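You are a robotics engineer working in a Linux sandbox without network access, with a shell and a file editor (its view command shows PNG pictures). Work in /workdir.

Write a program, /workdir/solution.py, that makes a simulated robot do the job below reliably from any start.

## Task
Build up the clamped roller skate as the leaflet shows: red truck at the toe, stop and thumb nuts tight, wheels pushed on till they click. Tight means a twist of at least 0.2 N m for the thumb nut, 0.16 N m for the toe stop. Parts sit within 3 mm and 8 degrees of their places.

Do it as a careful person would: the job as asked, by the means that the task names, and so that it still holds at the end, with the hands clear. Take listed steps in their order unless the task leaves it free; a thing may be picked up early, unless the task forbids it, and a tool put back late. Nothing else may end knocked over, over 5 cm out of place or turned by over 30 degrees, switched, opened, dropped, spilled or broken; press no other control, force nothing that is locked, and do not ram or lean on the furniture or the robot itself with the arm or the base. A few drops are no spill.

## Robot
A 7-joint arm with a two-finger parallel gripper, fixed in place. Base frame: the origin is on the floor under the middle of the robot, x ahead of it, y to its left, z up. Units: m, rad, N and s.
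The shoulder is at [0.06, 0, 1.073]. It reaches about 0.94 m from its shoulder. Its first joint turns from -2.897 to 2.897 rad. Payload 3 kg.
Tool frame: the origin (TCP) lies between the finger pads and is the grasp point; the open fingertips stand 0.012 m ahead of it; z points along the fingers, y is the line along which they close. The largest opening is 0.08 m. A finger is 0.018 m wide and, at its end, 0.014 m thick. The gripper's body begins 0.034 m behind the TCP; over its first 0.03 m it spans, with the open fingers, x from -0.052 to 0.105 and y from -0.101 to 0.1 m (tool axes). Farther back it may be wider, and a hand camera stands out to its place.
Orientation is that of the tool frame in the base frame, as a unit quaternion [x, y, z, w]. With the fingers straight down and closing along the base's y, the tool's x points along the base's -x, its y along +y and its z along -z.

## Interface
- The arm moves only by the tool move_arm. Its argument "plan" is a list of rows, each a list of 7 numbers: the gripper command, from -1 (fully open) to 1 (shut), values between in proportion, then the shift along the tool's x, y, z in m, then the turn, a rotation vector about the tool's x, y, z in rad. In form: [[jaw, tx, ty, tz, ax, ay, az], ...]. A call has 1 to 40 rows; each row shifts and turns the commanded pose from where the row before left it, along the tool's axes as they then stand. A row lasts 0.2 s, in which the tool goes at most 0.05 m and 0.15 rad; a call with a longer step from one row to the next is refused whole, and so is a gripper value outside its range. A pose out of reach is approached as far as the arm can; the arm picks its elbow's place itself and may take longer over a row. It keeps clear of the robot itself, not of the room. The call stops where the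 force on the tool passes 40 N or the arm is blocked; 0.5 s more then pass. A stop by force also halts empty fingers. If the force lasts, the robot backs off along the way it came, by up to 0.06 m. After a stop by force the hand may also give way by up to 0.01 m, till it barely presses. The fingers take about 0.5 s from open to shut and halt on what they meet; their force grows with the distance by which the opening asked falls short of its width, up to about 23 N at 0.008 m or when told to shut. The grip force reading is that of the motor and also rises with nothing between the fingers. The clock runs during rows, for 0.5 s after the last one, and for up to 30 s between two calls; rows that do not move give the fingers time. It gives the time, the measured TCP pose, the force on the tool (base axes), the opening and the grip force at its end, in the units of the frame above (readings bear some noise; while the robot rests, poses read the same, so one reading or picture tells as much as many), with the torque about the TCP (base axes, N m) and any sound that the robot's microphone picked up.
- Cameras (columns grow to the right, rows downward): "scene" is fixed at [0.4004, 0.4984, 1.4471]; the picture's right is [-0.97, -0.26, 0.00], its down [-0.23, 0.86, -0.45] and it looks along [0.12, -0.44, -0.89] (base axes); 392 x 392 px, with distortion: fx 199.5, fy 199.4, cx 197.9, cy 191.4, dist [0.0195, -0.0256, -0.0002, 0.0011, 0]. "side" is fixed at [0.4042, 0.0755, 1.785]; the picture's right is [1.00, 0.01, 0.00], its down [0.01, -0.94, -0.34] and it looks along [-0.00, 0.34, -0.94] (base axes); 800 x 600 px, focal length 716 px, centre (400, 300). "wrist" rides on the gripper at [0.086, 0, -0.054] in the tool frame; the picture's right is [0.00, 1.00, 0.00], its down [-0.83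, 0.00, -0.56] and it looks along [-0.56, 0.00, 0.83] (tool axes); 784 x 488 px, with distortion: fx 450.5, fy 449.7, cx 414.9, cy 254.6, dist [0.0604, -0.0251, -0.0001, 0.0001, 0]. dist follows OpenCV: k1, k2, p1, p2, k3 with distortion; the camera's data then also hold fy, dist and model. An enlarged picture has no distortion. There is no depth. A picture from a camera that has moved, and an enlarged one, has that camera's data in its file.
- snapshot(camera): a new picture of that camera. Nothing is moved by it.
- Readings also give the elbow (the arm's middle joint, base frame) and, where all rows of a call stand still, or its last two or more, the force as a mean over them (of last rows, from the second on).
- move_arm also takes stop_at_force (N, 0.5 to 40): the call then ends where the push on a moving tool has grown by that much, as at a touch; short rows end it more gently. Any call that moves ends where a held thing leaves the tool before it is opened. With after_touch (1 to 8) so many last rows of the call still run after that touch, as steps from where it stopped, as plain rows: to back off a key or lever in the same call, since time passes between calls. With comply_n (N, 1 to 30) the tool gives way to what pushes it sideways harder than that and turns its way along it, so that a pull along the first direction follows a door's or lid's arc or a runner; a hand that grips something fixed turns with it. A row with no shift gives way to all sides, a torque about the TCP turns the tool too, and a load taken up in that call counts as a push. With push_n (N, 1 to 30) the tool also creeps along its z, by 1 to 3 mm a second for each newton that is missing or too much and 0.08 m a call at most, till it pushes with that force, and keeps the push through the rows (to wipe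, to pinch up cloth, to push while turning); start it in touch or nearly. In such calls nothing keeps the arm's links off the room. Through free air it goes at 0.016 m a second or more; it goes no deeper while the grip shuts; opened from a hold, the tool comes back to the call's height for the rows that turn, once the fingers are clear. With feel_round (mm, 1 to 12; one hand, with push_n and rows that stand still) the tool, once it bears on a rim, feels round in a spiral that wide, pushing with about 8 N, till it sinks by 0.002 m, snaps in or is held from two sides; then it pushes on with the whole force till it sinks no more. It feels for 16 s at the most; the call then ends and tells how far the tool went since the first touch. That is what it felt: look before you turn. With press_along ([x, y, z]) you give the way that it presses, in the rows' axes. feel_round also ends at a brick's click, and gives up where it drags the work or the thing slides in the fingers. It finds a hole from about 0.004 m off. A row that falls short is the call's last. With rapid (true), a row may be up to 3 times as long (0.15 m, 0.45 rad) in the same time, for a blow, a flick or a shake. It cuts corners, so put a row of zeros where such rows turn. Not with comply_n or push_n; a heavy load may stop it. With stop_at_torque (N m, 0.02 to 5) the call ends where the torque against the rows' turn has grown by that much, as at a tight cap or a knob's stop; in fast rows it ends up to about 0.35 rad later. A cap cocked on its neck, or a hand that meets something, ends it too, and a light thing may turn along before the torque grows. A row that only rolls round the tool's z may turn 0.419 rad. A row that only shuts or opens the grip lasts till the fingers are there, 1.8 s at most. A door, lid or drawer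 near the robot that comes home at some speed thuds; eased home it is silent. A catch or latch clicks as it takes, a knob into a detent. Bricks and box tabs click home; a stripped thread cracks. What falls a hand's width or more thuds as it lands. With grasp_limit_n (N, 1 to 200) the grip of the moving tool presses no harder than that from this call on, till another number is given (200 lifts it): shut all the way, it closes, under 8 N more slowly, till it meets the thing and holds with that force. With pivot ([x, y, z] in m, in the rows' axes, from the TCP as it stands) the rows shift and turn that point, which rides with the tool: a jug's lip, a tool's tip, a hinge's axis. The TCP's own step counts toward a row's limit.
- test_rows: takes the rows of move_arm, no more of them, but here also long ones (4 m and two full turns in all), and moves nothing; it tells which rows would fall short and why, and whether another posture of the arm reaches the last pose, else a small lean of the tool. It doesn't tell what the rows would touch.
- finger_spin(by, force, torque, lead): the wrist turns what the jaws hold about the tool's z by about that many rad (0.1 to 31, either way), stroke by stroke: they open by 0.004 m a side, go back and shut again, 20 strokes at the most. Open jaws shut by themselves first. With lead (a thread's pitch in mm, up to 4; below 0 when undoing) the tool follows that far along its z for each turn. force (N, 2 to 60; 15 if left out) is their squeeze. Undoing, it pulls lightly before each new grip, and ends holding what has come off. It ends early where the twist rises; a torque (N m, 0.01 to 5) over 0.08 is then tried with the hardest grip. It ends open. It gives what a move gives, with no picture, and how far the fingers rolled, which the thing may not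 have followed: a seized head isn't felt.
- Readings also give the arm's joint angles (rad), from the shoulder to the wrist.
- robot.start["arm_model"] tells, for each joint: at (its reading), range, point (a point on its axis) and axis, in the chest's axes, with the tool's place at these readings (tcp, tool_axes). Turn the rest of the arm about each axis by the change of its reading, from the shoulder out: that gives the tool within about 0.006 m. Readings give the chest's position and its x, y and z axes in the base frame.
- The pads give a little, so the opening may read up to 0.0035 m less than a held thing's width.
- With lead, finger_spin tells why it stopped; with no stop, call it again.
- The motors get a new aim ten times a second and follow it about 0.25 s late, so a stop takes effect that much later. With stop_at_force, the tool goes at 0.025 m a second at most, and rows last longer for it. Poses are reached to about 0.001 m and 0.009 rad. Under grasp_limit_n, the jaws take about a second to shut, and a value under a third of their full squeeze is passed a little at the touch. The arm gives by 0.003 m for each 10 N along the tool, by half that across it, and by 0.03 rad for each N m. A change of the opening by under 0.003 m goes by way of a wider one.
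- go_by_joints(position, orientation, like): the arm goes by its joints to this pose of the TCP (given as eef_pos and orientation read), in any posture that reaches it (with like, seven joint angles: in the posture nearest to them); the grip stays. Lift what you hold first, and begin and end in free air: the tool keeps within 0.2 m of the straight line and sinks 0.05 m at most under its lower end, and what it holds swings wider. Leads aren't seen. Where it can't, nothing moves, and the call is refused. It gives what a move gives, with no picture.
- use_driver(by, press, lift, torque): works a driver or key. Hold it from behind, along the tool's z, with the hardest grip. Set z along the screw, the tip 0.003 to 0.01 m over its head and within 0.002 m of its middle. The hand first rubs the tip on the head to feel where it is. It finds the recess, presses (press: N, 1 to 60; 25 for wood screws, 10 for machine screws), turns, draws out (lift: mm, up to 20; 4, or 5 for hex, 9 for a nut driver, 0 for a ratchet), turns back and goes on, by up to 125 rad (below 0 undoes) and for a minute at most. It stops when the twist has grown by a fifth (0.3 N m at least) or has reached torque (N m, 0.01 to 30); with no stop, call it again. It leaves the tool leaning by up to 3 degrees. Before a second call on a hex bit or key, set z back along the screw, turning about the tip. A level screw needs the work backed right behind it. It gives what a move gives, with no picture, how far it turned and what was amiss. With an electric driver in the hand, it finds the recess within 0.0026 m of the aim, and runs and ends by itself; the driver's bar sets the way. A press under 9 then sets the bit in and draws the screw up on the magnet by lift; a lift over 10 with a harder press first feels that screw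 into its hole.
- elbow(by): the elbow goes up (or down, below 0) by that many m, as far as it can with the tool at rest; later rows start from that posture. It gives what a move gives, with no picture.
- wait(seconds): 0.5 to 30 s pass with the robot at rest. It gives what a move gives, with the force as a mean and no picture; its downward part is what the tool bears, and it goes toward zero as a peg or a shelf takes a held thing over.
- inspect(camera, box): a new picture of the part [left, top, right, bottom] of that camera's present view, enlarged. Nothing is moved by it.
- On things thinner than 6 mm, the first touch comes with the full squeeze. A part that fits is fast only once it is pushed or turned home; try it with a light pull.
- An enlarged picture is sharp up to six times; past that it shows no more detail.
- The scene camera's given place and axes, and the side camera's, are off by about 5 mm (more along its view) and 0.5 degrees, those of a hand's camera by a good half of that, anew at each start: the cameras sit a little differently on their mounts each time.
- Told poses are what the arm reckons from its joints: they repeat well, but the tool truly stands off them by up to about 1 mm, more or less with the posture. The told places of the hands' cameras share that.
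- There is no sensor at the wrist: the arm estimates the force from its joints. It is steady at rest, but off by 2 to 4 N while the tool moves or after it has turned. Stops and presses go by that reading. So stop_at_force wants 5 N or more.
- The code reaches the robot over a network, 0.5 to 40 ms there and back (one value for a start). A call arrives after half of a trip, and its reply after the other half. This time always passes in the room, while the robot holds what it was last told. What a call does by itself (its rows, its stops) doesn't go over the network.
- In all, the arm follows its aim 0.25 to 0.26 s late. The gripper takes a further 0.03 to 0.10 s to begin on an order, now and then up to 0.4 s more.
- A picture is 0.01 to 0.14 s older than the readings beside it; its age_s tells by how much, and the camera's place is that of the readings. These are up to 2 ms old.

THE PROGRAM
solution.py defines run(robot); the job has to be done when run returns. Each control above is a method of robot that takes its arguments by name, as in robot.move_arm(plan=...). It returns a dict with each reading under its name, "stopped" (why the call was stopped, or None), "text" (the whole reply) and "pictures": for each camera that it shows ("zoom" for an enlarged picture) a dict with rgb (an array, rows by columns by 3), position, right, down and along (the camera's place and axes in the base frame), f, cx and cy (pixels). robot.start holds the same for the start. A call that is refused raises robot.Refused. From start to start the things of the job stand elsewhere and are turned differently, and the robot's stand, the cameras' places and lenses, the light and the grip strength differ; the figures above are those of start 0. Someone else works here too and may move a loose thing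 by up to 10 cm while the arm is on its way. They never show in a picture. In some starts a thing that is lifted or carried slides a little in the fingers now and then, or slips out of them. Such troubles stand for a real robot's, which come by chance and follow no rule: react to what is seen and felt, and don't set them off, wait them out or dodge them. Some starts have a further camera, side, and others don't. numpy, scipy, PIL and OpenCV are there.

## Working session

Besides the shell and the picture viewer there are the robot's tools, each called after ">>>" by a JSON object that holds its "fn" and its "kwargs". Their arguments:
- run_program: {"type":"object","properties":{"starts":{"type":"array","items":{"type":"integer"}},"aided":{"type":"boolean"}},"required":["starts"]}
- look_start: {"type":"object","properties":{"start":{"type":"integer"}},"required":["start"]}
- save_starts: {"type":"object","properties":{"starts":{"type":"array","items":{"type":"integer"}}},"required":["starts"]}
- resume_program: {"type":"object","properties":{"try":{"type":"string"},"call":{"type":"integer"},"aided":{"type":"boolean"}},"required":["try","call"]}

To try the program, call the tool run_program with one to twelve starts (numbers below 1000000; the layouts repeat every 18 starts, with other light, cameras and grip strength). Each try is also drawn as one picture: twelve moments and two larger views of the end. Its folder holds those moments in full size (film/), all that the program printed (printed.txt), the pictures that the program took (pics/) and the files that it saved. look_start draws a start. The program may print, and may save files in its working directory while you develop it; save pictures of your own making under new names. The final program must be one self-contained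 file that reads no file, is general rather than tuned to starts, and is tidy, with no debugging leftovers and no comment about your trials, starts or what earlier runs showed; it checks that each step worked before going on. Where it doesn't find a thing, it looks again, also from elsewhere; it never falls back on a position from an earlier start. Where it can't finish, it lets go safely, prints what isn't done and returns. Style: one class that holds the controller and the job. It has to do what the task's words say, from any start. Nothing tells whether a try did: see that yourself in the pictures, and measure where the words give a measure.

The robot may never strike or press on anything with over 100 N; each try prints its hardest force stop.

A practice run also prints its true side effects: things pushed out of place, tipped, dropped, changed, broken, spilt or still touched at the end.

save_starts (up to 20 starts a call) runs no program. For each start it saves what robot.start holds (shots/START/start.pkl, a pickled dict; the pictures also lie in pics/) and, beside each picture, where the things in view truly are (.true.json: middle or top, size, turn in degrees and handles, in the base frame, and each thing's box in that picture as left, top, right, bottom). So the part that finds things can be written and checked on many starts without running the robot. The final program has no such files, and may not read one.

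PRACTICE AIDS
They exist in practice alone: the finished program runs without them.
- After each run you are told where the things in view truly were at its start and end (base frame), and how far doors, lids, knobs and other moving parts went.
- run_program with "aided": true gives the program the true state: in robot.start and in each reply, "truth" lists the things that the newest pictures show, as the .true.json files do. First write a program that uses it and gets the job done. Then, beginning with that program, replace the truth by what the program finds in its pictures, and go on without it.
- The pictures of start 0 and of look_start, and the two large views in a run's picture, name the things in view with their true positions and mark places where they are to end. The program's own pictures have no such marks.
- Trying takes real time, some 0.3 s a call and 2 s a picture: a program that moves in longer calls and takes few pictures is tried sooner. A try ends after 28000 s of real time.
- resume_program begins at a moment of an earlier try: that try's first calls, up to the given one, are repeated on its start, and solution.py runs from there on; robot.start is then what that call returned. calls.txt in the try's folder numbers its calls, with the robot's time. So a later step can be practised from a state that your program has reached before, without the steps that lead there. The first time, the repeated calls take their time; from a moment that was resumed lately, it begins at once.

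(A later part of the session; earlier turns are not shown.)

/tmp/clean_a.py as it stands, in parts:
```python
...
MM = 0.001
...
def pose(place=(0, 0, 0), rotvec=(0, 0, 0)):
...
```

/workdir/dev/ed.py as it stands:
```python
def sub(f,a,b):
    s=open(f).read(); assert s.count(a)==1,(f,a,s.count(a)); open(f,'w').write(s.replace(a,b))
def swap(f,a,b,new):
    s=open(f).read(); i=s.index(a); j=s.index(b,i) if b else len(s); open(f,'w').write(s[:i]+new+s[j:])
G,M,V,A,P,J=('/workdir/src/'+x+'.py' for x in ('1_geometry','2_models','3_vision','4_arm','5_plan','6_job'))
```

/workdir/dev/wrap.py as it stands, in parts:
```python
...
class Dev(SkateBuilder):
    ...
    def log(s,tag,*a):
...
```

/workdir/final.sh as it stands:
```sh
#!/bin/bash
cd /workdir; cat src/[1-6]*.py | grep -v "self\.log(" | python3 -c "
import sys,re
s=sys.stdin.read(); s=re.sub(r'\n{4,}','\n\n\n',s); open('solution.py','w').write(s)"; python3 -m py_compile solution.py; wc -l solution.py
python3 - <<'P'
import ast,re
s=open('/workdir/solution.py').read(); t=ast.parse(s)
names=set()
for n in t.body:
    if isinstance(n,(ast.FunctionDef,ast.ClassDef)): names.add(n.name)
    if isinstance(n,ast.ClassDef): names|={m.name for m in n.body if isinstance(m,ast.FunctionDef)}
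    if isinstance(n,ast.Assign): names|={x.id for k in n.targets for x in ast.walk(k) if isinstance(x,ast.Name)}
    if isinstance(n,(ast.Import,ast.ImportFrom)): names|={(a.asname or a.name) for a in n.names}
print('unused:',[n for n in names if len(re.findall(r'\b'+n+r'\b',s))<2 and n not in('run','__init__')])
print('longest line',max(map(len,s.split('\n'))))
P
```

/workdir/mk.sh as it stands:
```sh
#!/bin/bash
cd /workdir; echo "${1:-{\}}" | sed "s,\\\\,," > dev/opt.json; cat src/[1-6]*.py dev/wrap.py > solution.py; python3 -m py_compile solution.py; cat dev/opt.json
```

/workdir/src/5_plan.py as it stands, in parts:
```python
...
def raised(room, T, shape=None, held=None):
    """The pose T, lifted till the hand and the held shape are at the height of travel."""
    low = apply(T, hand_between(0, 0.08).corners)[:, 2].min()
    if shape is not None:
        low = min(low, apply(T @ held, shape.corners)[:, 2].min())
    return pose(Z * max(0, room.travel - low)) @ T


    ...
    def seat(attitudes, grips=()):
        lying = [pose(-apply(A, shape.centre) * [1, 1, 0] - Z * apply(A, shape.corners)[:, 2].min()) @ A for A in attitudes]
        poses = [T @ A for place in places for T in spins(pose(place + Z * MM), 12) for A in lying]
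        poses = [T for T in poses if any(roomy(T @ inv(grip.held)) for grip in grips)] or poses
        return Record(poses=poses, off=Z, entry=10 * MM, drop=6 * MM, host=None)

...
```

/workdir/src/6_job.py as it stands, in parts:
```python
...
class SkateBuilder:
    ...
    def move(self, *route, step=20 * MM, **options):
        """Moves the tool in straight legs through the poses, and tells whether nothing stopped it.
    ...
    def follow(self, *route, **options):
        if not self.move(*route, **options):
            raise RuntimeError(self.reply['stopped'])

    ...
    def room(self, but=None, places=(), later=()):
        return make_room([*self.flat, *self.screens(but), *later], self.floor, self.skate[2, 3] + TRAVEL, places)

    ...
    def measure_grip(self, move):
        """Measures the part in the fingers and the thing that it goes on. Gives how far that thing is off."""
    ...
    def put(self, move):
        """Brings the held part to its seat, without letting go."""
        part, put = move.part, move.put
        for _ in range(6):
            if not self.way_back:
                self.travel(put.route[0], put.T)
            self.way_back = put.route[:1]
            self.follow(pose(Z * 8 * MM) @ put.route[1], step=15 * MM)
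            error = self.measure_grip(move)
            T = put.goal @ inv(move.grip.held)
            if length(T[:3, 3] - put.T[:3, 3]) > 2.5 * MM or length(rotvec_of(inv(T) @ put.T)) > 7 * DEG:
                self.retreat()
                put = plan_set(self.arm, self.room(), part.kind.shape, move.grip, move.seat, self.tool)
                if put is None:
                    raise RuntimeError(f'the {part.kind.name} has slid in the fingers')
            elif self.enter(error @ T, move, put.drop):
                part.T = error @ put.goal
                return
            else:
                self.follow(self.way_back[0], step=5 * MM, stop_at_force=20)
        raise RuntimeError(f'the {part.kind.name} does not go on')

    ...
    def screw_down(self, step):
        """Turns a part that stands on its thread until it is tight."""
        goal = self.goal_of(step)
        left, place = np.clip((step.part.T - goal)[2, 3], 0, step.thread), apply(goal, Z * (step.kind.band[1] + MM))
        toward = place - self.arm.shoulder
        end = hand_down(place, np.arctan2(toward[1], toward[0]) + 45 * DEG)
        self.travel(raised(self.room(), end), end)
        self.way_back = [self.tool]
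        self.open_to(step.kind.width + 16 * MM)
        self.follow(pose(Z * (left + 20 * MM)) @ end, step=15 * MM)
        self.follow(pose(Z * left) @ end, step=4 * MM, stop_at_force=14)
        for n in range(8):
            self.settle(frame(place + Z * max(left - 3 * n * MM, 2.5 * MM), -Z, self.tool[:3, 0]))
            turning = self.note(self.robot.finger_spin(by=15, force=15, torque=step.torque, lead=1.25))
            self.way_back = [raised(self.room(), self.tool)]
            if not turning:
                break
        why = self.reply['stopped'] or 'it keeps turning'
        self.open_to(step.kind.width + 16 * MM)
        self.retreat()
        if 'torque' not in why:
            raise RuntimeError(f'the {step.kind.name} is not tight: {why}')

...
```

View /tmp/a.png

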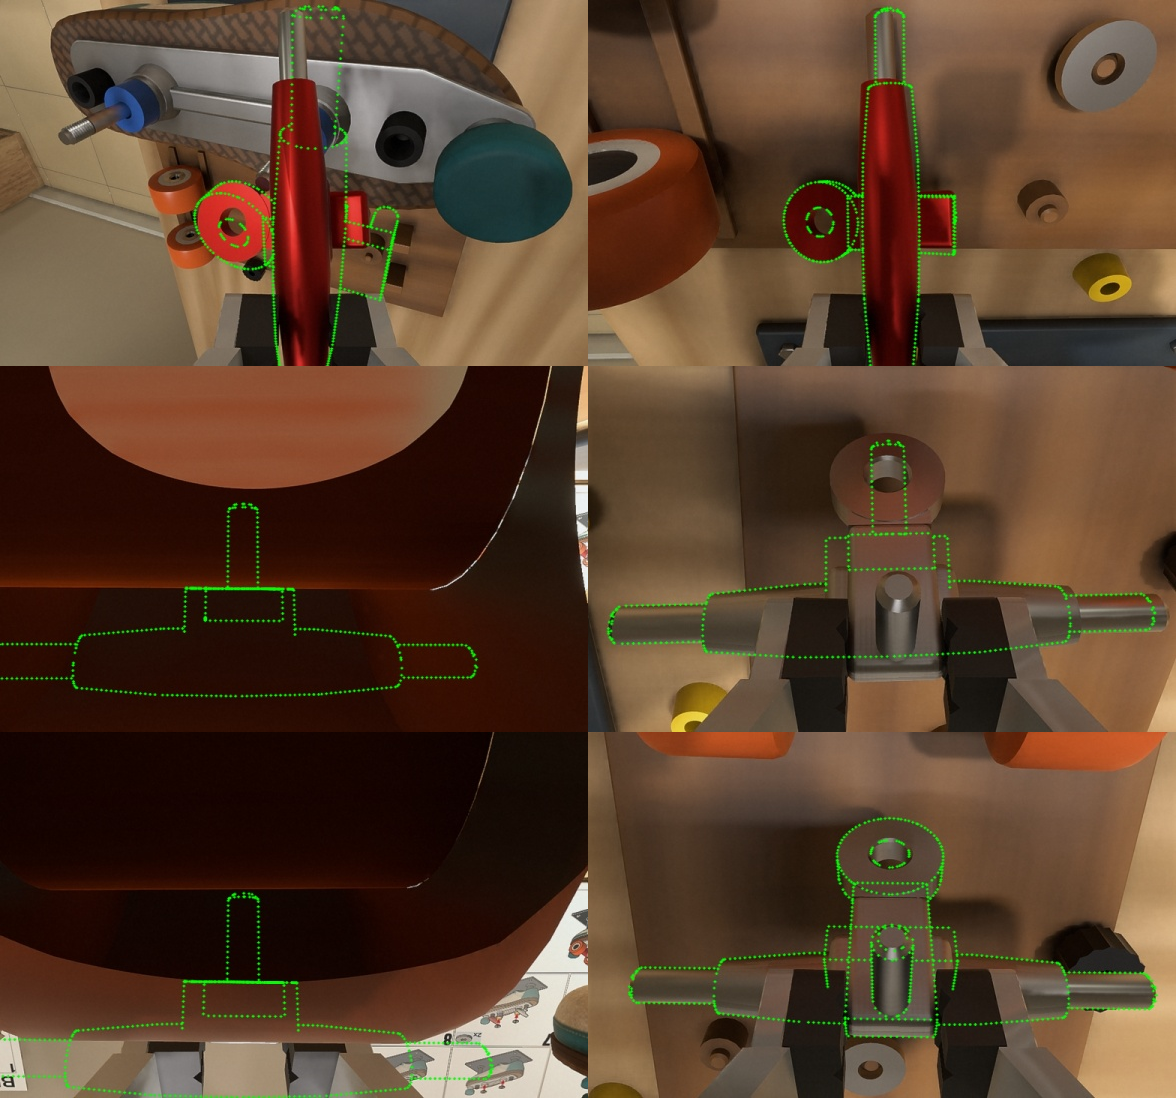

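```bash
cd /workdir; cat > dev/e36.py <<'E'
from ed import *
sub(J,'''            self.follow(pose(Z * 8 * MM) @ put.route[1], step=15 * MM)
            error = self.measure_grip(move)
''','''            if move.seat.host:
                self.follow(pose(Z * 8 * MM) @ put.route[1], step=15 * MM)
            error = self.measure_grip(move)
''')
sub(J,'''            self.way_back = [raised(self.room(), self.tool)]
''','''            self.log('spun', (self.tool[:3, 3] - place) * 1000, self.gap, self.reply['text'][-330:])
            self.way_back = [raised(self.room(), self.tool)]
''')
E
cd dev; python3 e36.py; cd ..; ./mk.sh '{"resume":["028_start7202",491],"stop":13}'
```

```text
{"resume":["028_start7202",491],"stop":13}
```

>>> {"fn": "resume_program", "kwargs": {"try": "028_start7202", "call": 491}}

```text
start 7202: the program ran to its end; ended at 1354 s after 52 calls; force stops 0; side effects: none; picture: runs/029_start7202/film.png
truly, at the start (base frame, m): cushion washer middle [0.212, 0.713, 0.76], turned -36.0 degrees; blue barrel cushion middle [0.32, 0.651, 0.754], turned -150.0 degrees; silver skate truck middle [0.321, 0.747, 0.754], turned 19.0 degrees; yellow cone cushion middle [0.145, 0.481, 0.746], turned -113.0 degrees; cushion washer middle [0.168, 0.745, 0.76], turned -36.0 degrees; cushion washer middle [0.453, 0.46, 0.76], turned -50.0 degrees; blue barrel cushion middle [0.364, 0.46, 0.746], turned -74.0 degrees; red skate truck middle [0.531, 0.57, 0.758], turned 4.0 degrees; yellow cone cushion middle [0.555, 0.295, 0.746], turned -150.0 degrees; cushion washer middle [0.489, 0.418, 0.76], turned -50.0 degrees; thumb nut middle [0.151, 0.687, 0.756], turned 38.0 degrees; skate wheel middle [0.05, 0.649, 0.776], turned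 54.0 degrees; skate wheel middle [0.115, 0.603, 0.776], turned 54.0 degrees; thumb nut middle [0.508, 0.304, 0.753], turned 33.0 degrees; skate wheel middle [0.351, 0.355, 0.776], turned 40.0 degrees; skate wheel middle [0.402, 0.293, 0.776], turned 40.0 degrees
truly, at the end (base frame, m): cushion washer middle [0.278, 0.522, 0.882], turned -36.0 degrees; blue barrel cushion middle [0.345, 0.589, 0.89], turned -152.0 degrees; silver skate truck middle [0.267, 0.511, 0.9], turned 134.0 degrees; yellow cone cushion middle [0.345, 0.588, 0.909], turned -120.0 degrees; cushion washer middle [0.279, 0.522, 0.918], turned -29.0 degrees; cushion washer middle [0.345, 0.588, 0.882], turned -47.0 degrees; blue barrel cushion middle [0.279, 0.521, 0.89], turned -65.0 degrees; red skate truck middle [0.357, 0.6, 0.9], turned -46.0 degrees; yellow cone cushion middle [0.279, 0.522, 0.909], turned 145.0 degrees; cushion washer middle [0.344, 0.588, 0.918], turned -93.0 degrees; thumb nut middle [0.345, 0.588, 0.928], turned 19.0 degrees; skate wheel middle [0.05, 0.649, 0.776], turned 54.0 degrees; skate wheel middle [0.115, 0.603, 0.776], turned 54.0 degrees; thumb nut middle [0.279, 0.522, 0.928], turned -2.0 degrees; skate wheel middle [0.351, 0.355, 0.776], turned 40.0 degrees; skate wheel middle [0.402, 0.293, 0.776], turned 40.0 degrees
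```

```bash
cd /workdir; cut -c1-420 $(ls -d runs/* | tail -1)/log.txt
```

```text
== 12 thumb nut at the heel call 491 t=0 cpu=4
  064 locate NUT s0.77 c0.97 d[-0.5 -0.5 -0.9] r1
  pick thumb nut at [ -40. -317. -117.] t89 c2.7 lean 47/42 [250, 42, 0, 2, 7, 0]
  065 pregrasp NUT s0.67 c0.00 d[-0.4  0.5 -0. ] r[0. 0. 0.]
  gap 26.3 of 26.4
  066 inhand NUT s0.70 c0.00 d[-0.1  0.4 -0.2] r[-0.1  0.  -0.1]
  067 host SKATE s0.32 c0.00 d[-0.2  0.1  0. ] r[ 0.  0. -0.]
  entered 1.0 0.0
  spun [-0.3  0.6  4.5] 41.4  4.3] | mean force: [0.33, 1.56, 4.15] | moment: [-0.4, -0.03, 0.15] | finger_gap: 0.0414 | grip_force: 0.0 | joint angles: [0.988, 0.225, 0.192, 2.147, -0.066, 0.77, 1.712] | elbow: [0.1289, 0.1331, 1.363] | chest position: [0.0, 0.0001, 1.0729] | chest axes: [[1.0, 0.0, 0.0], [0.0, 1.0, 0.0], [0.0, 0.0, 1.0]] | fingers rolled: 14.992 | strokes: 6
  spun [-0.4  0.7  2.9] 41.4 .3] | mean force: [0.41, 1.59, 4.15] | moment: [-0.44, -0.05, -0.01] | finger_gap: 0.0414 | grip_force: 0.1 | joint angles: [0.81, 0.241, 0.374, 2.145, -0.126, 0.771, 1.051] | elbow: [0.1419, 0.129, 1.3609] | chest position: [0.0, 0.0001, 1.0729] | chest axes: [[1.0, 0.0, 0.0], [0.0, 1.0, 0.0], [0.0, 0.0, 1.0]] | fingers rolled: 14.992 | strokes: 6
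  spun [-0.6  0.5  1.2] 41.0 1.0] | mean force: [0.09, 1.87, 1.29] | moment: [-0.37, -0.03, 0.1] | finger_gap: 0.041 | grip_force: 0.0 | joint angles: [0.712, 0.257, 0.476, 2.145, -0.187, 0.775, 0.398] | elbow: [0.1502, 0.1269, 1.3602] | chest position: [0.0, 0.0001, 1.0729] | chest axes: [[1.0, 0.0, 0.0], [0.0, 1.0, 0.0], [0.0, 0.0, 1.0]] | fingers rolled: 14.992 | strokes: 6
    #537 finger_spin the twist at the wrist rose to the torque asked fo 
  spun [-0.4  0.4  2.2] 41.0 4] | finger_gap: 0.041 | grip_force: 0.0 | joint angles: [0.581, 0.276, 0.607, 2.142, -0.222, 0.784, -0.518] | elbow: [0.1599, 0.1218, 1.3589] | chest position: [0.0, 0.0001, 1.0729] | chest axes: [[1.0, 0.0, 0.0], [0.0, 1.0, 0.0], [0.0, 0.0, 1.0]] | fingers rolled: 5.288 | strokes: 4 | stopped: the twist at the wrist rose to the torque asked for
  068 check NUT s0.49 c0.96 d[ 0.1 -0.   1.8] r[ 1.4  0.4 -0.8]
== 13 wheel on the red truck call 543 t=1354 cpu=8
end call 543 t=1354 cpu=8
```

```bash
cd /workdir; ./final.sh; grep -n "log\|open(" solution.py | head; cp solution.py dev/clean_v1.py
```

```text
1794 solution.py
unused: []
longest line 139
393:    level = int(np.clip(np.log2(reach / 4), 0, 3))
```

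>>> {"fn": "run_program", "kwargs": {"starts": [7205,7206,7207,7208,7209,7210,7211,7214,7215,7217]}}

```text
start 7205: the program ran to its end; ended at 1526 s after 649 calls; force stops 0; side effects: none; picture: runs/030_start7205/film.png
truly, at the start (base frame, m): cushion washer middle [0.391, 0.531, 0.76], turned -41.0 degrees; blue barrel cushion middle [0.169, 0.421, 0.746], turned -64.0 degrees; silver skate truck middle [0.515, 0.529, 0.757], turned -157.0 degrees; yellow cone cushion middle [0.334, 0.282, 0.746], turned -160.0 degrees; cushion washer middle [0.349, 0.567, 0.76], turned -41.0 degrees; cushion washer middle [0.606, 0.297, 0.76], turned -44.0 degrees; blue barrel cushion middle [0.632, 0.35, 0.754], turned -34.0 degrees; red skate truck middle [0.698, 0.314, 0.771], turned -44.0 degrees; yellow cone cushion middle [0.658, 0.383, 0.754], turned 97.0 degrees; cushion washer middle [0.646, 0.259, 0.76], turned -44.0 degrees; thumb nut middle [0.291, 0.555, 0.756], turned 126.0 degrees; skate wheel middle [0.223, 0.482, 0.776], turned 49.0 degrees; skate wheel middle [0.284, 0.43, 0.776], turned 49.0 degrees; thumb nut middle [0.641, 0.086, 0.748], turned -78.0 degrees; skate wheel middle [0.516, 0.181, 0.776], turned 46.0 degrees; skate wheel middle [0.574, 0.126, 0.776], turned 46.0 degrees
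truly, at the end (base frame, m): cushion washer middle [0.456, 0.345, 0.882], turned -46.0 degrees; blue barrel cushion middle [0.455, 0.345, 0.89], turned -57.0 degrees; silver skate truck middle [0.444, 0.333, 0.9], turned 136.0 degrees; yellow cone cushion middle [0.456, 0.345, 0.909], turned -164.0 degrees; cushion washer middle [0.456, 0.345, 0.918], turned -28.0 degrees; cushion washer middle [0.522, 0.412, 0.882], turned -39.0 degrees; blue barrel cushion middle [0.522, 0.412, 0.89], turned -39.0 degrees; red skate truck middle [0.533, 0.423, 0.9], turned -47.0 degrees; yellow cone cushion middle [0.521, 0.411, 0.909], turned 39.0 degrees; cushion washer middle [0.521, 0.411, 0.918], turned -62.0 degrees; thumb nut middle [0.522, 0.412, 0.928], turned 110.0 degrees; skate wheel middle [0.397, 0.364, 0.914], turned -135.0 degrees; skate wheel middle [0.504, 0.471, 0.914], turned -138.0 degrees; thumb nut middle [0.455, 0.345, 0.928], turned -88.0 degrees; skate wheel middle [0.579, 0.39, 0.914], turned 42.0 degrees; skate wheel middle [0.476, 0.286, 0.914], turned -134.0 degrees
The skate is built up.

start 7206: the program ran to its end; ended at 1561 s after 657 calls; force stops 0; side effects: none; picture: runs/030_start7206/film.png
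truly, at the start (base frame, m): cushion washer middle [0.64, 0.042, 0.76], turned -75.0 degrees; blue barrel cushion middle [0.743, 0.187, 0.754], turned -38.0 degrees; silver skate truck middle [0.699, 0.115, 0.771], turned -75.0 degrees; yellow cone cushion middle [0.526, -0.026, 0.751], turned -75.0 degrees; cushion washer middle [0.626, 0.095, 0.76], turned -75.0 degrees; cushion washer middle [0.673, -0.279, 0.76], turned -95.0 degrees; blue barrel cushion middle [0.576, -0.502, 0.746], turned 15.0 degrees; red skate truck middle [0.744, -0.341, 0.771], turned -95.0 degrees; yellow cone cushion middle [0.79, -0.168, 0.746], turned 92.0 degrees; cushion washer middle [0.668, -0.334, 0.76], turned -95.0 degrees; thumb nut middle [0.576, 0.138, 0.756], turned -110.0 degrees; skate wheel middle [0.474, 0.095, 0.776], turned 15.0 degrees; skate wheel middle [0.495, 0.018, 0.776], turned 15.0 degrees; thumb nut middle [0.686, -0.515, 0.748], turned 130.0 degrees; skate wheel middle [0.526, -0.281, 0.776], turned -5.0 degrees; skate wheel middle [0.518, -0.361, 0.776], turned -5.0 degrees
truly, at the end (base frame, m): cushion washer middle [0.566, -0.128, 0.882], turned -79.0 degrees; blue barrel cushion middle [0.66, -0.128, 0.89], turned -55.0 degrees; silver skate truck middle [0.549, -0.128, 0.9], turned 89.0 degrees; yellow cone cushion middle [0.567, -0.128, 0.909], turned -10.0 degrees; cushion washer middle [0.567, -0.128, 0.918], turned -74.0 degrees; cushion washer middle [0.66, -0.128, 0.882], turned -94.0 degrees; blue barrel cushion middle [0.566, -0.128, 0.89], turned 10.0 degrees; red skate truck middle [0.677, -0.128, 0.9], turned -91.0 degrees; yellow cone cushion middle [0.66, -0.127, 0.909], turned 89.0 degrees; cushion washer middle [0.66, -0.128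, 0.918], turned -119.0 degrees; thumb nut middle [0.66, -0.128, 0.928], turned -121.0 degrees; skate wheel middle [0.539, -0.072, 0.914], turned 179.0 degrees; skate wheel middle [0.688, -0.073, 0.914], turned 0.0 degrees; thumb nut middle [0.566, -0.128, 0.928], turned 107.0 degrees; skate wheel middle [0.687, -0.184, 0.914], turned -1.0 degrees; skate wheel middle [0.538, -0.183, 0.914], turned 180.0 degrees
The skate is built up.

start 7207: the program ran to its end; ended at 1742 s after 722 calls; force stops 0; side effects: none; picture: runs/030_start7207/film.png
truly, at the start (base frame, m): cushion washer middle [0.651, 0.145, 0.76], turned -84.0 degrees; blue barrel cushion middle [0.791, -0.047, 0.746], turned 105.0 degrees; silver skate truck middle [0.777, 0.169, 0.762], turned -175.0 degrees; yellow cone cushion middle [0.453, 0.075, 0.746], turned -174.0 degrees; cushion washer middle [0.645, 0.199, 0.76], turned -84.0 degrees; cushion washer middle [0.631, -0.195, 0.76], turned -84.0 degrees; blue barrel cushion middle [0.437, -0.135, 0.746], turned 73.0 degrees; red skate truck middle [0.712, -0.242, 0.771], turned -84.0 degrees; yellow cone cushion middle [0.575, -0.114, 0.746], turned 69.0 degrees; cushion washer middle [0.636, -0.249, 0.76], turned -84.0 degrees; thumb nut middle [0.531, 0.282, 0.751], turned -59.0 degrees; skate wheel middle [0.495, 0.224, 0.776], turned 6.0 degrees; skate wheel middle [0.504, 0.144, 0.776], turned 6.0 degrees; thumb nut middle [0.556, -0.303, 0.756], turned -48.0 degrees; skate wheel middle [0.487, -0.225, 0.776], turned 6.0 degrees; skate wheel middle [0.495, -0.304, 0.776], turned 6.0 degrees
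truly, at the end (base frame, m): cushion washer middle [0.566, -0.028, 0.882], turned -104.0 degrees; blue barrel cushion middle [0.66, -0.028, 0.89], turned 101.0 degrees; silver skate truck middle [0.55, -0.028, 0.9], turned 90.0 degrees; yellow cone cushion middle [0.566, -0.028, 0.909], turned -104.0 degrees; cushion washer middle [0.567, -0.028, 0.918], turned -84.0 degrees; cushion washer middle [0.66, -0.028, 0.882], turned -81.0 degrees; blue barrel cushion middle [0.566, -0.028, 0.89], turned 44.0 degrees; red skate truck middle [0.677, -0.028, 0.9], turned -91.0 degrees; yellow cone cushion middle [0.659, -0.028, 0.909], turned -9.0 degrees; cushion washer middle [0.659, -0.028, 0.918], turned -80.0 degrees; thumb nut middle [0.566, -0.028, 0.928], turned -79.0 degrees; skate wheel middle [0.539, 0.028, 0.914], turned 0.0 degrees; skate wheel middle [0.689, 0.027, 0.914], turned -1.0 degrees; thumb nut middle [0.66, -0.028, 0.928], turned -69.0 degrees; skate wheel middle [0.687, -0.084, 0.914], turned -2.0 degrees; skate wheel middle [0.539, -0.083, 0.914], turned 0.0 degrees
washer at the heel: the washer is no longer where it was
The skate is built up.

start 7208: the program ran to its end; ended at 1542 s after 658 calls; force stops 0; side effects: none; picture: runs/030_start7208/film.png
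truly, at the start (base frame, m): cushion washer middle [0.216, 0.594, 0.76], turned -52.0 degrees; blue barrel cushion middle [-0.006, 0.607, 0.751], turned -144.0 degrees; silver skate truck middle [0.296, 0.695, 0.762], turned 14.0 degrees; yellow cone cushion middle [0.39, 0.434, 0.746], turned 8.0 degrees; cushion washer middle [0.182, 0.637, 0.76], turned -52.0 degrees; cushion washer middle [0.436, 0.396, 0.76], turned -45.0 degrees; blue barrel cushion middle [0.511, 0.496, 0.754], turned -62.0 degrees; red skate truck middle [0.528, 0.411, 0.771], turned -45.0 degrees; yellow cone cushion middle [0.629, 0.453, 0.746], turned 92.0 degrees; cushion washer middle [0.474, 0.357, 0.76], turned -45.0 degrees; thumb nut middle [0.091, 0.655, 0.756], turned 60.0 degrees; skate wheel middle [0.042, 0.579, 0.776], turned 38.0 degrees; skate wheel middle [0.091, 0.516, 0.776], turned 38.0 degrees; thumb nut middle [0.585, 0.242, 0.748], turned 118.0 degrees; skate wheel middle [0.343, 0.282, 0.776], turned 45.0 degrees; skate wheel middle [0.399, 0.225, 0.776], turned 45.0 degrees
truly, at the end (base frame, m): cushion washer middle [0.345, 0.518, 0.882], turned -54.0 degrees; blue barrel cushion middle [0.279, 0.451, 0.89], turned -152.0 degrees; silver skate truck middle [0.267, 0.439, 0.9], turned 135.0 degrees; yellow cone cushion middle [0.344, 0.517, 0.909], turned 58.0 degrees; cushion washer middle [0.345, 0.517, 0.918], turned -73.0 degrees; cushion washer middle [0.279, 0.451, 0.882], turned -42.0 degrees; blue barrel cushion middle [0.345, 0.517, 0.89], turned -55.0 degrees; red skate truck middle [0.357, 0.53, 0.9], turned -47.0 degrees; yellow cone cushion middle [0.279, 0.451, 0.909], turned 47.0 degrees; cushion washer middle [0.279, 0.451, 0.918], turned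 -122.0 degrees; thumb nut middle [0.345, 0.518, 0.928], turned 36.0 degrees; skate wheel middle [0.22, 0.47, 0.914], turned 45.0 degrees; skate wheel middle [0.326, 0.577, 0.914], turned -137.0 degrees; thumb nut middle [0.279, 0.451, 0.928], turned 101.0 degrees; skate wheel middle [0.403, 0.497, 0.914], turned 43.0 degrees; skate wheel middle [0.299, 0.392, 0.914], turned -135.0 degrees
The skate is built up.

start 7209: the program ran to its end; ended at 1670 s after 708 calls; force stops 0; side effects: none; picture: runs/030_start7209/film.png
truly, at the start (base frame, m): cushion washer middle [0.506, 0.396, 0.76], turned -45.0 degrees; blue barrel cushion middle [0.312, 0.459, 0.746], turned 92.0 degrees; silver skate truck middle [0.683, 0.471, 0.754], turned 123.0 degrees; yellow cone cushion middle [0.446, 0.363, 0.754], turned -90.0 degrees; cushion washer middle [0.467, 0.435, 0.76], turned -45.0 degrees; cushion washer middle [0.694, 0.175, 0.76], turned -49.0 degrees; blue barrel cushion middle [0.559, 0.328, 0.754], turned 161.0 degrees; red skate truck middle [0.714, 0.248, 0.757], turned -81.0 degrees; yellow cone cushion middle [0.818, 0.109, 0.754], turned -164.0 degrees; cushion washer middle [0.73, 0.133, 0.76], turned -49.0 degrees; thumb nut middle [0.351, 0.428, 0.756], turned -169.0 degrees; skate wheel middle [0.336, 0.36, 0.776], turned 45.0 degrees; skate wheel middle [0.392, 0.303, 0.776], turned 45.0 degrees; thumb nut middle [0.831, 0.001, 0.748], turned -81.0 degrees; skate wheel middle [0.594, 0.067, 0.776], turned 41.0 degrees; skate wheel middle [0.647, 0.007, 0.776], turned 41.0 degrees
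truly, at the end (base frame, m): cushion washer middle [0.561, 0.239, 0.882], turned -40.0 degrees; blue barrel cushion middle [0.561, 0.239, 0.89], turned 74.0 degrees; silver skate truck middle [0.55, 0.227, 0.9], turned 134.0 degrees; yellow cone cushion middle [0.627, 0.305, 0.909], turned -90.0 degrees; cushion washer middle [0.562, 0.239, 0.918], turned 26.0 degrees; cushion washer middle [0.627, 0.305, 0.882], turned -36.0 degrees; blue barrel cushion middle [0.628, 0.306, 0.89], turned 165.0 degrees; red skate truck middle [0.64, 0.317, 0.9], turned -46.0 degrees; yellow cone cushion middle [0.562, 0.239, 0.909], turned 171.0 degrees; cushion washer middle [0.627, 0.305, 0.918], turned -49.0 degrees; thumb nut middle [0.628, 0.305, 0.928], turned 171.0 degrees; skate wheel middle [0.503, 0.26, 0.914], turned 44.0 degrees; skate wheel middle [0.609, 0.364, 0.914], turned -136.0 degrees; thumb nut middle [0.561, 0.239, 0.928], turned -79.0 degrees; skate wheel middle [0.686, 0.285, 0.914], turned -136.0 degrees; skate wheel middle [0.58, 0.18, 0.914], turned 44.0 degrees
blue cushion at the heel: the blue cushion is no longer where it was
The skate is built up.

start 7210: the program ran to its end; ended at 1567 s after 672 calls; force stops 0; side effects: none; picture: runs/030_start7210/film.png
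truly, at the start (base frame, m): cushion washer middle [0.463, 0.416, 0.76], turned -49.0 degrees; blue barrel cushion middle [0.391, 0.494, 0.754], turned -73.0 degrees; silver skate truck middle [0.535, 0.469, 0.762], turned -64.0 degrees; yellow cone cushion middle [0.49, 0.329, 0.746], turned 178.0 degrees; cushion washer middle [0.427, 0.458, 0.76], turned -49.0 degrees; cushion washer middle [0.732, 0.147, 0.76], turned -41.0 degrees; blue barrel cushion middle [0.773, -0.001, 0.754], turned 151.0 degrees; red skate truck middle [0.774, 0.312, 0.754], turned -81.0 degrees; yellow cone cushion middle [0.456, 0.278, 0.746], turned -128.0 degrees; cushion washer middle [0.773, 0.111, 0.76], turned -41.0 degrees; thumb nut middle [0.359, 0.463, 0.756], turned 141.0 degrees; skate wheel middle [0.291, 0.392, 0.776], turned 41.0 degrees; skate wheel middle [0.343, 0.332, 0.776], turned 41.0 degrees; thumb nut middle [0.734, 0.075, 0.756], turned -126.0 degrees; skate wheel middle [0.647, 0.027, 0.776], turned 49.0 degrees; skate wheel middle [0.707, -0.026, 0.776], turned 49.0 degrees
truly, at the end (base frame, m): cushion washer middle [0.562, 0.239, 0.882], turned -43.0 degrees; blue barrel cushion middle [0.628, 0.306, 0.89], turned -74.0 degrees; silver skate truck middle [0.55, 0.227, 0.9], turned 132.0 degrees; yellow cone cushion middle [0.627, 0.305, 0.909], turned 117.0 degrees; cushion washer middle [0.562, 0.239, 0.918], turned -69.0 degrees; cushion washer middle [0.628, 0.306, 0.882], turned -56.0 degrees; blue barrel cushion middle [0.562, 0.238, 0.89], turned 154.0 degrees; red skate truck middle [0.639, 0.317, 0.9], turned -47.0 degrees; yellow cone cushion middle [0.562, 0.239, 0.909], turned 156.0 degrees; cushion washer middle [0.627, 0.305, 0.918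], turned -106.0 degrees; thumb nut middle [0.561, 0.239, 0.928], turned 118.0 degrees; skate wheel middle [0.505, 0.261, 0.914], turned 43.0 degrees; skate wheel middle [0.61, 0.365, 0.914], turned 43.0 degrees; thumb nut middle [0.628, 0.305, 0.928], turned -140.0 degrees; skate wheel middle [0.685, 0.284, 0.914], turned -136.0 degrees; skate wheel middle [0.579, 0.179, 0.914], turned 43.0 degrees
The skate is built up.

start 7211: the program ran to its end; ended at 1659 s after 717 calls; force stops 1, the hardest at 40 N; side effects: none; picture: runs/030_start7211/film.png
truly, at the start (base frame, m): cushion washer middle [0.668, 0.119, 0.76], turned -87.0 degrees; blue barrel cushion middle [0.537, -0.152, 0.75], turned -74.0 degrees; silver skate truck middle [0.74, 0.056, 0.754], turned -130.0 degrees; yellow cone cushion middle [0.555, 0.038, 0.746], turned -178.0 degrees; cushion washer middle [0.665, 0.174, 0.76], turned -87.0 degrees; cushion washer middle [0.638, -0.228, 0.76], turned -90.0 degrees; blue barrel cushion middle [0.704, -0.327, 0.754], turned -113.0 degrees; red skate truck middle [0.729, -0.161, 0.754], turned -89.0 degrees; yellow cone cushion middle [0.517, -0.394, 0.746], turned 19.0 degrees; cushion washer middle [0.638, -0.283, 0.76], turned -90.0 degrees; thumb nut middle [0.614, 0.186, 0.756], turned -159.0 degrees; skate wheel middle [0.518, 0.207, 0.776], turned 3.0 degrees; skate wheel middle [0.521, 0.127, 0.776], turned 3.0 degrees; thumb nut middle [0.562, -0.45, 0.748], turned 78.0 degrees; skate wheel middle [0.492, -0.243, 0.776], turned 0.0 degrees; skate wheel middle [0.492, -0.323, 0.776], turned 0.0 degrees
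truly, at the end (base frame, m): cushion washer middle [0.66, -0.077, 0.918], turned -156.0 degrees; blue barrel cushion middle [0.66, -0.077, 0.89], turned -92.0 degrees; silver skate truck middle [0.55, -0.078, 0.9], turned 89.0 degrees; yellow cone cushion middle [0.66, -0.077, 0.909], turned 129.0 degrees; cushion washer middle [0.566, -0.078, 0.918], turned -90.0 degrees; cushion washer middle [0.66, -0.077, 0.882], turned -89.0 degrees; blue barrel cushion middle [0.565, -0.078, 0.89], turned -118.0 degrees; red skate truck middle [0.677, -0.078, 0.9], turned -91.0 degrees; yellow cone cushion middle [0.567, -0.078, 0.909], turned -26.0 degrees; cushion washer middle [0.566, -0.078, 0.882], turned -83.0 degrees; thumb nut middle [0.66, -0.078, 0.928], turned -180.0 degrees; skate wheel middle [0.54, -0.022, 0.914], turned -1.0 degrees; skate wheel middle [0.688, -0.022, 0.914], turned -1.0 degrees; thumb nut middle [0.566, -0.078, 0.928], turned 55.0 degrees; skate wheel middle [0.687, -0.133, 0.914], turned -1.0 degrees; skate wheel middle [0.537, -0.133, 0.914], turned -1.0 degrees
red truck at the toe: the grip missed the red truck
The skate is built up.

start 7214: the program ran to its end; ended at 1627 s after 687 calls; force stops 0; side effects: none; picture: runs/030_start7214/film.png
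truly, at the start (base frame, m): cushion washer middle [0.654, 0.063, 0.76], turned -87.0 degrees; silver skate truck middle [0.767, 0.003, 0.754], turned -175.0 degrees; yellow cone cushion middle [0.429, -0.05, 0.746], turned -50.0 degrees; cushion washer middle [0.652, 0.118, 0.76], turned -87.0 degrees; cushion washer middle [0.629, -0.273, 0.76], turned -90.0 degrees; blue barrel cushion middle [0.431, -0.17, 0.746], turned 98.0 degrees; red skate truck middle [0.705, -0.328, 0.771], turned -90.0 degrees; yellow cone cushion middle [0.779, -0.45, 0.746], turned 84.0 degrees; cushion washer middle [0.629, -0.328, 0.76], turned -90.0 degrees; thumb nut middle [0.585, 0.171, 0.756], turned -87.0 degrees; skate wheel middle [0.504, 0.152, 0.776], turned 3.0 degrees; skate wheel middle [0.508, 0.072, 0.776], turned 3.0 degrees; thumb nut middle [0.484, -0.487, 0.748], turned -91.0 degrees; skate wheel middle [0.483, -0.288, 0.776], turned 0.0 degrees; skate wheel middle [0.483, -0.368, 0.776], turned 0.0 degrees; toe stop middle [0.651, -0.452, 0.757], turned 19.0 degrees
truly, at the end (base frame, m): cushion washer middle [0.566, -0.128, 0.882], turned -71.0 degrees; blue barrel cushion middle [0.66, -0.127, 0.89], turned -165.0 degrees; silver skate truck middle [0.55, -0.129, 0.9], turned 89.0 degrees; yellow cone cushion middle [0.659, -0.128, 0.909], turned -63.0 degrees; cushion washer middle [0.567, -0.128, 0.918], turned -64.0 degrees; cushion washer middle [0.66, -0.128, 0.882], turned -95.0 degrees; blue barrel cushion middle [0.566, -0.128, 0.89], turned 91.0 degrees; red skate truck middle [0.676, -0.128, 0.9], turned -91.0 degrees; yellow cone cushion middle [0.567, -0.128, 0.909], turned 85.0 degrees; cushion washer middle [0.66, -0.128, 0.918], turned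 -155.0 degrees; thumb nut middle [0.66, -0.128, 0.928], turned -100.0 degrees; skate wheel middle [0.54, -0.073, 0.914], turned -1.0 degrees; skate wheel middle [0.688, -0.072, 0.914], turned -1.0 degrees; thumb nut middle [0.566, -0.128, 0.928], turned -111.0 degrees; skate wheel middle [0.686, -0.183, 0.914], turned -1.0 degrees; skate wheel middle [0.538, -0.184, 0.914], turned -1.0 degrees
yellow cushion at the toe: the yellow cushion is no longer where it was
The skate is built up.

start 7215: the program ran to its end; ended at 1847 s after 805 calls; force stops 0; side effects: none; picture: runs/030_start7215/film.png
truly, at the start (base frame, m): cushion washer middle [0.585, 0.206, 0.76], turned -42.0 degrees; blue barrel cushion middle [0.386, 0.267, 0.746], turned 63.0 degrees; silver skate truck middle [0.744, 0.239, 0.754], turned 127.0 degrees; yellow cone cushion middle [0.807, 0.176, 0.746], turned 114.0 degrees; cushion washer middle [0.545, 0.243, 0.76], turned -42.0 degrees; cushion washer middle [0.773, -0.031, 0.76], turned -48.0 degrees; blue barrel cushion middle [0.491, 0.015, 0.746], turned -55.0 degrees; red skate truck middle [0.867, -0.021, 0.771], turned -48.0 degrees; yellow cone cushion middle [0.83, 0.132, 0.746], turned -170.0 degrees; cushion washer middle [0.81, -0.072, 0.76], turned -48.0 degrees; thumb nut middle [0.48, 0.249, 0.756], turned -36.0 degrees; skate wheel middle [0.417, 0.161, 0.776], turned 48.0 degrees; skate wheel middle [0.476, 0.108, 0.776], turned 48.0 degrees; thumb nut middle [0.861, -0.224, 0.748], turned -55.0 degrees; skate wheel middle [0.675, -0.14, 0.776], turned 42.0 degrees; skate wheel middle [0.729, -0.2, 0.776], turned 42.0 degrees
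truly, at the end (base frame, m): cushion washer middle [0.632, 0.027, 0.882], turned -44.0 degrees; blue barrel cushion middle [0.632, 0.026, 0.89], turned 64.0 degrees; silver skate truck middle [0.62, 0.015, 0.9], turned 134.0 degrees; yellow cone cushion middle [0.698, 0.093, 0.909], turned 123.0 degrees; cushion washer middle [0.633, 0.027, 0.918], turned -57.0 degrees; cushion washer middle [0.699, 0.093, 0.882], turned -38.0 degrees; blue barrel cushion middle [0.698, 0.094, 0.89], turned -53.0 degrees; red skate truck middle [0.71, 0.105, 0.9], turned -46.0 degrees; yellow cone cushion middle [0.633, 0.027, 0.909], turned -129.0 degrees; cushion washer middle [0.698, 0.093, 0.918], turned -87.0 degrees; thumb nut middle [0.699, 0.093, 0.928], turned -51.0 degrees; skate wheel middle [0.574, 0.047, 0.914], turned 44.0 degrees; skate wheel middle [0.68, 0.152, 0.914], turned 44.0 degrees; thumb nut middle [0.632, 0.027, 0.928], turned -70.0 degrees; skate wheel middle [0.757, 0.073, 0.914], turned -134.0 degrees; skate wheel middle [0.651, -0.032, 0.914], turned 44.0 degrees
silver truck at the heel: the silver truck cannot be made out in the fingers
The skate is built up.

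start 7217: the program ran to its end; ended at 1322 s after 655 calls; force stops 0; side effects: none; picture: runs/030_start7217/film.png
truly, at the start (base frame, m): cushion washer middle [0.24, 0.464, 0.76], turned -3.0 degrees; blue barrel cushion middle [0.449, 0.464, 0.752], turned -117.0 degrees; silver skate truck middle [0.259, 0.538, 0.762], turned 176.0 degrees; yellow cone cushion middle [0.322, 0.389, 0.754], turned -112.0 degrees; cushion washer middle [0.185, 0.467, 0.76], turned -3.0 degrees; cushion washer middle [0.528, 0.488, 0.76], turned 0.0 degrees; blue barrel cushion middle [0.312, 0.296, 0.746], turned -75.0 degrees; red skate truck middle [0.448, 0.618, 0.754], turned -140.0 degrees; yellow cone cushion middle [0.422, 0.293, 0.746], turned -122.0 degrees; cushion washer middle [0.583, 0.488, 0.76], turned 0.0 degrees; thumb nut middle [0.049, 0.323, 0.748], turned -172.0 degrees; skate wheel middle [0.137, 0.323, 0.776], turned 87.0 degrees; skate wheel middle [0.217, 0.319, 0.776], turned 87.0 degrees; thumb nut middle [0.678, 0.392, 0.751], turned -80.0 degrees; skate wheel middle [0.543, 0.342, 0.776], turned 90.0 degrees; skate wheel middle [0.623, 0.342, 0.776], turned 90.0 degrees
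truly, at the end (base frame, m): cushion washer middle [0.378, 0.51, 0.882], turned -10.0 degrees; blue barrel cushion middle [0.378, 0.51, 0.89], turned -128.0 degrees; silver skate truck middle [0.378, 0.399, 0.899], turned 179.0 degrees; yellow cone cushion middle [0.378, 0.51, 0.91], turned -170.0 degrees; cushion washer middle [0.378, 0.51, 0.918], turned 55.0 degrees; cushion washer middle [0.378, 0.416, 0.882], turned -19.0 degrees; blue barrel cushion middle [0.378, 0.416, 0.891], turned -77.0 degrees; red skate truck middle [0.378, 0.527, 0.899], turned 0.0 degrees; yellow cone cushion middle [0.378, 0.416, 0.91], turned 153.0 degrees; cushion washer middle [0.378, 0.415, 0.918], turned 134.0 degrees; thumb nut middle [0.049, 0.323, 0.748], turned -172.0 degrees; skate wheel middle [0.137, 0.321, 0.776], turned -93.0 degrees; skate wheel middle [0.217, 0.317, 0.776], turned -93.0 degrees; thumb nut middle [0.64, 0.404, 0.756], turned -135.0 degrees; skate wheel middle [0.543, 0.342, 0.776], turned 90.0 degrees; skate wheel middle [0.623, 0.342, 0.776], turned 90.0 degrees
toe stop: the toe stop is no longer where it was
thumb nut at the toe: stopped in row 10: the held thing left the tool; the commanded pose is now the measured one
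thumb nut at the toe: no grip on the thumb nut was found
thumb nut at the toe: no grip on the thumb nut was found
thumb nut at the toe: no grip on the thumb nut was found
thumb nut at the toe: no grip on the thumb nut was found
thumb nut at the toe: no grip on the thumb nut was found
thumb nut at the toe: no grip on the thumb nut was found
thumb nut at the toe: no grip on the thumb nut was found
Not done: thumb nut at the toe, thumb nut at the heel, wheel on the red truck, wheel on the red truck, wheel on the silver truck, wheel on the silver truck
```

```bash
cd /workdir; ls; ls src dev; wc -l src/*.py solution.py; cmp solution.py dev/clean_v1.py && echo same; ls runs | tail -15
```

```text
__pycache__
dev
final.sh
mk.sh
pics
runs
shots
solution.py
src
start0
dev:
3_vision_old.py
ask.py
ba.py
clean_v1.py
col.pkl
core.py
e1.py
e30.py
e31.py
e32.py
e33.py
e34.py
e35.py
e36.py
ed.py
f16.py
flip.py
furn.pkl
furn.py
gather.py
gather2.py
h.py
h16.py
inh.py
inh2.py
lib0.py
lib1.py
m1.pkl
m1.py
m16.py
m2.pkl
m2.py
m3.py
m4.py
meas.py
mont.py
o16.py
opt.json
ov.py
ov2.py
ov3.py
p16.py
par.sh
pdiag.py
probe.py
probe2.py
ptest.py
recal.py
rep.sh
rp.py
seat.py
slog.py
st.py
surv.py
surv0.pkl
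surv1.pkl
surv10.pkl
surv11.pkl
surv12.pkl
surv13.pkl
surv14.pkl
surv15.pkl
surv16.pkl
surv17.pkl
surv2.pkl
surv3.pkl
surv4.pkl
surv5.pkl
surv6.pkl
surv7.pkl
surv8.pkl
surv9.pkl
t1.py
t10.py
t11.py
t12.py
t13.py
t14.py
t15.py
t16.py
t16b.py
t17.py
t18.py
t19.py
t2.py
t3.py
t4.py
t5.py
t6.py
t7.py
t8.py
t9.py
truth.pkl
truthfit.py
v12.py
wh.py
wrap.py
zfit.py
zlog.py
zshow.py

src:
1_geometry.py
2_models.py
3_vision.py
4_arm.py
5_plan.py
6_job.py
   194 src/1_geometry.py
   103 src/2_models.py
   454 src/3_vision.py
    61 src/4_arm.py
   359 src/5_plan.py
   640 src/6_job.py
  1794 solution.py
  3605 total
same
028_start7204
028_start7212
028_start7213
028_start9016
029_start7202
030_start7205
030_start7206
030_start7207
030_start7208
030_start7209
030_start7210
030_start7211
030_start7214
030_start7215
030_start7217
```

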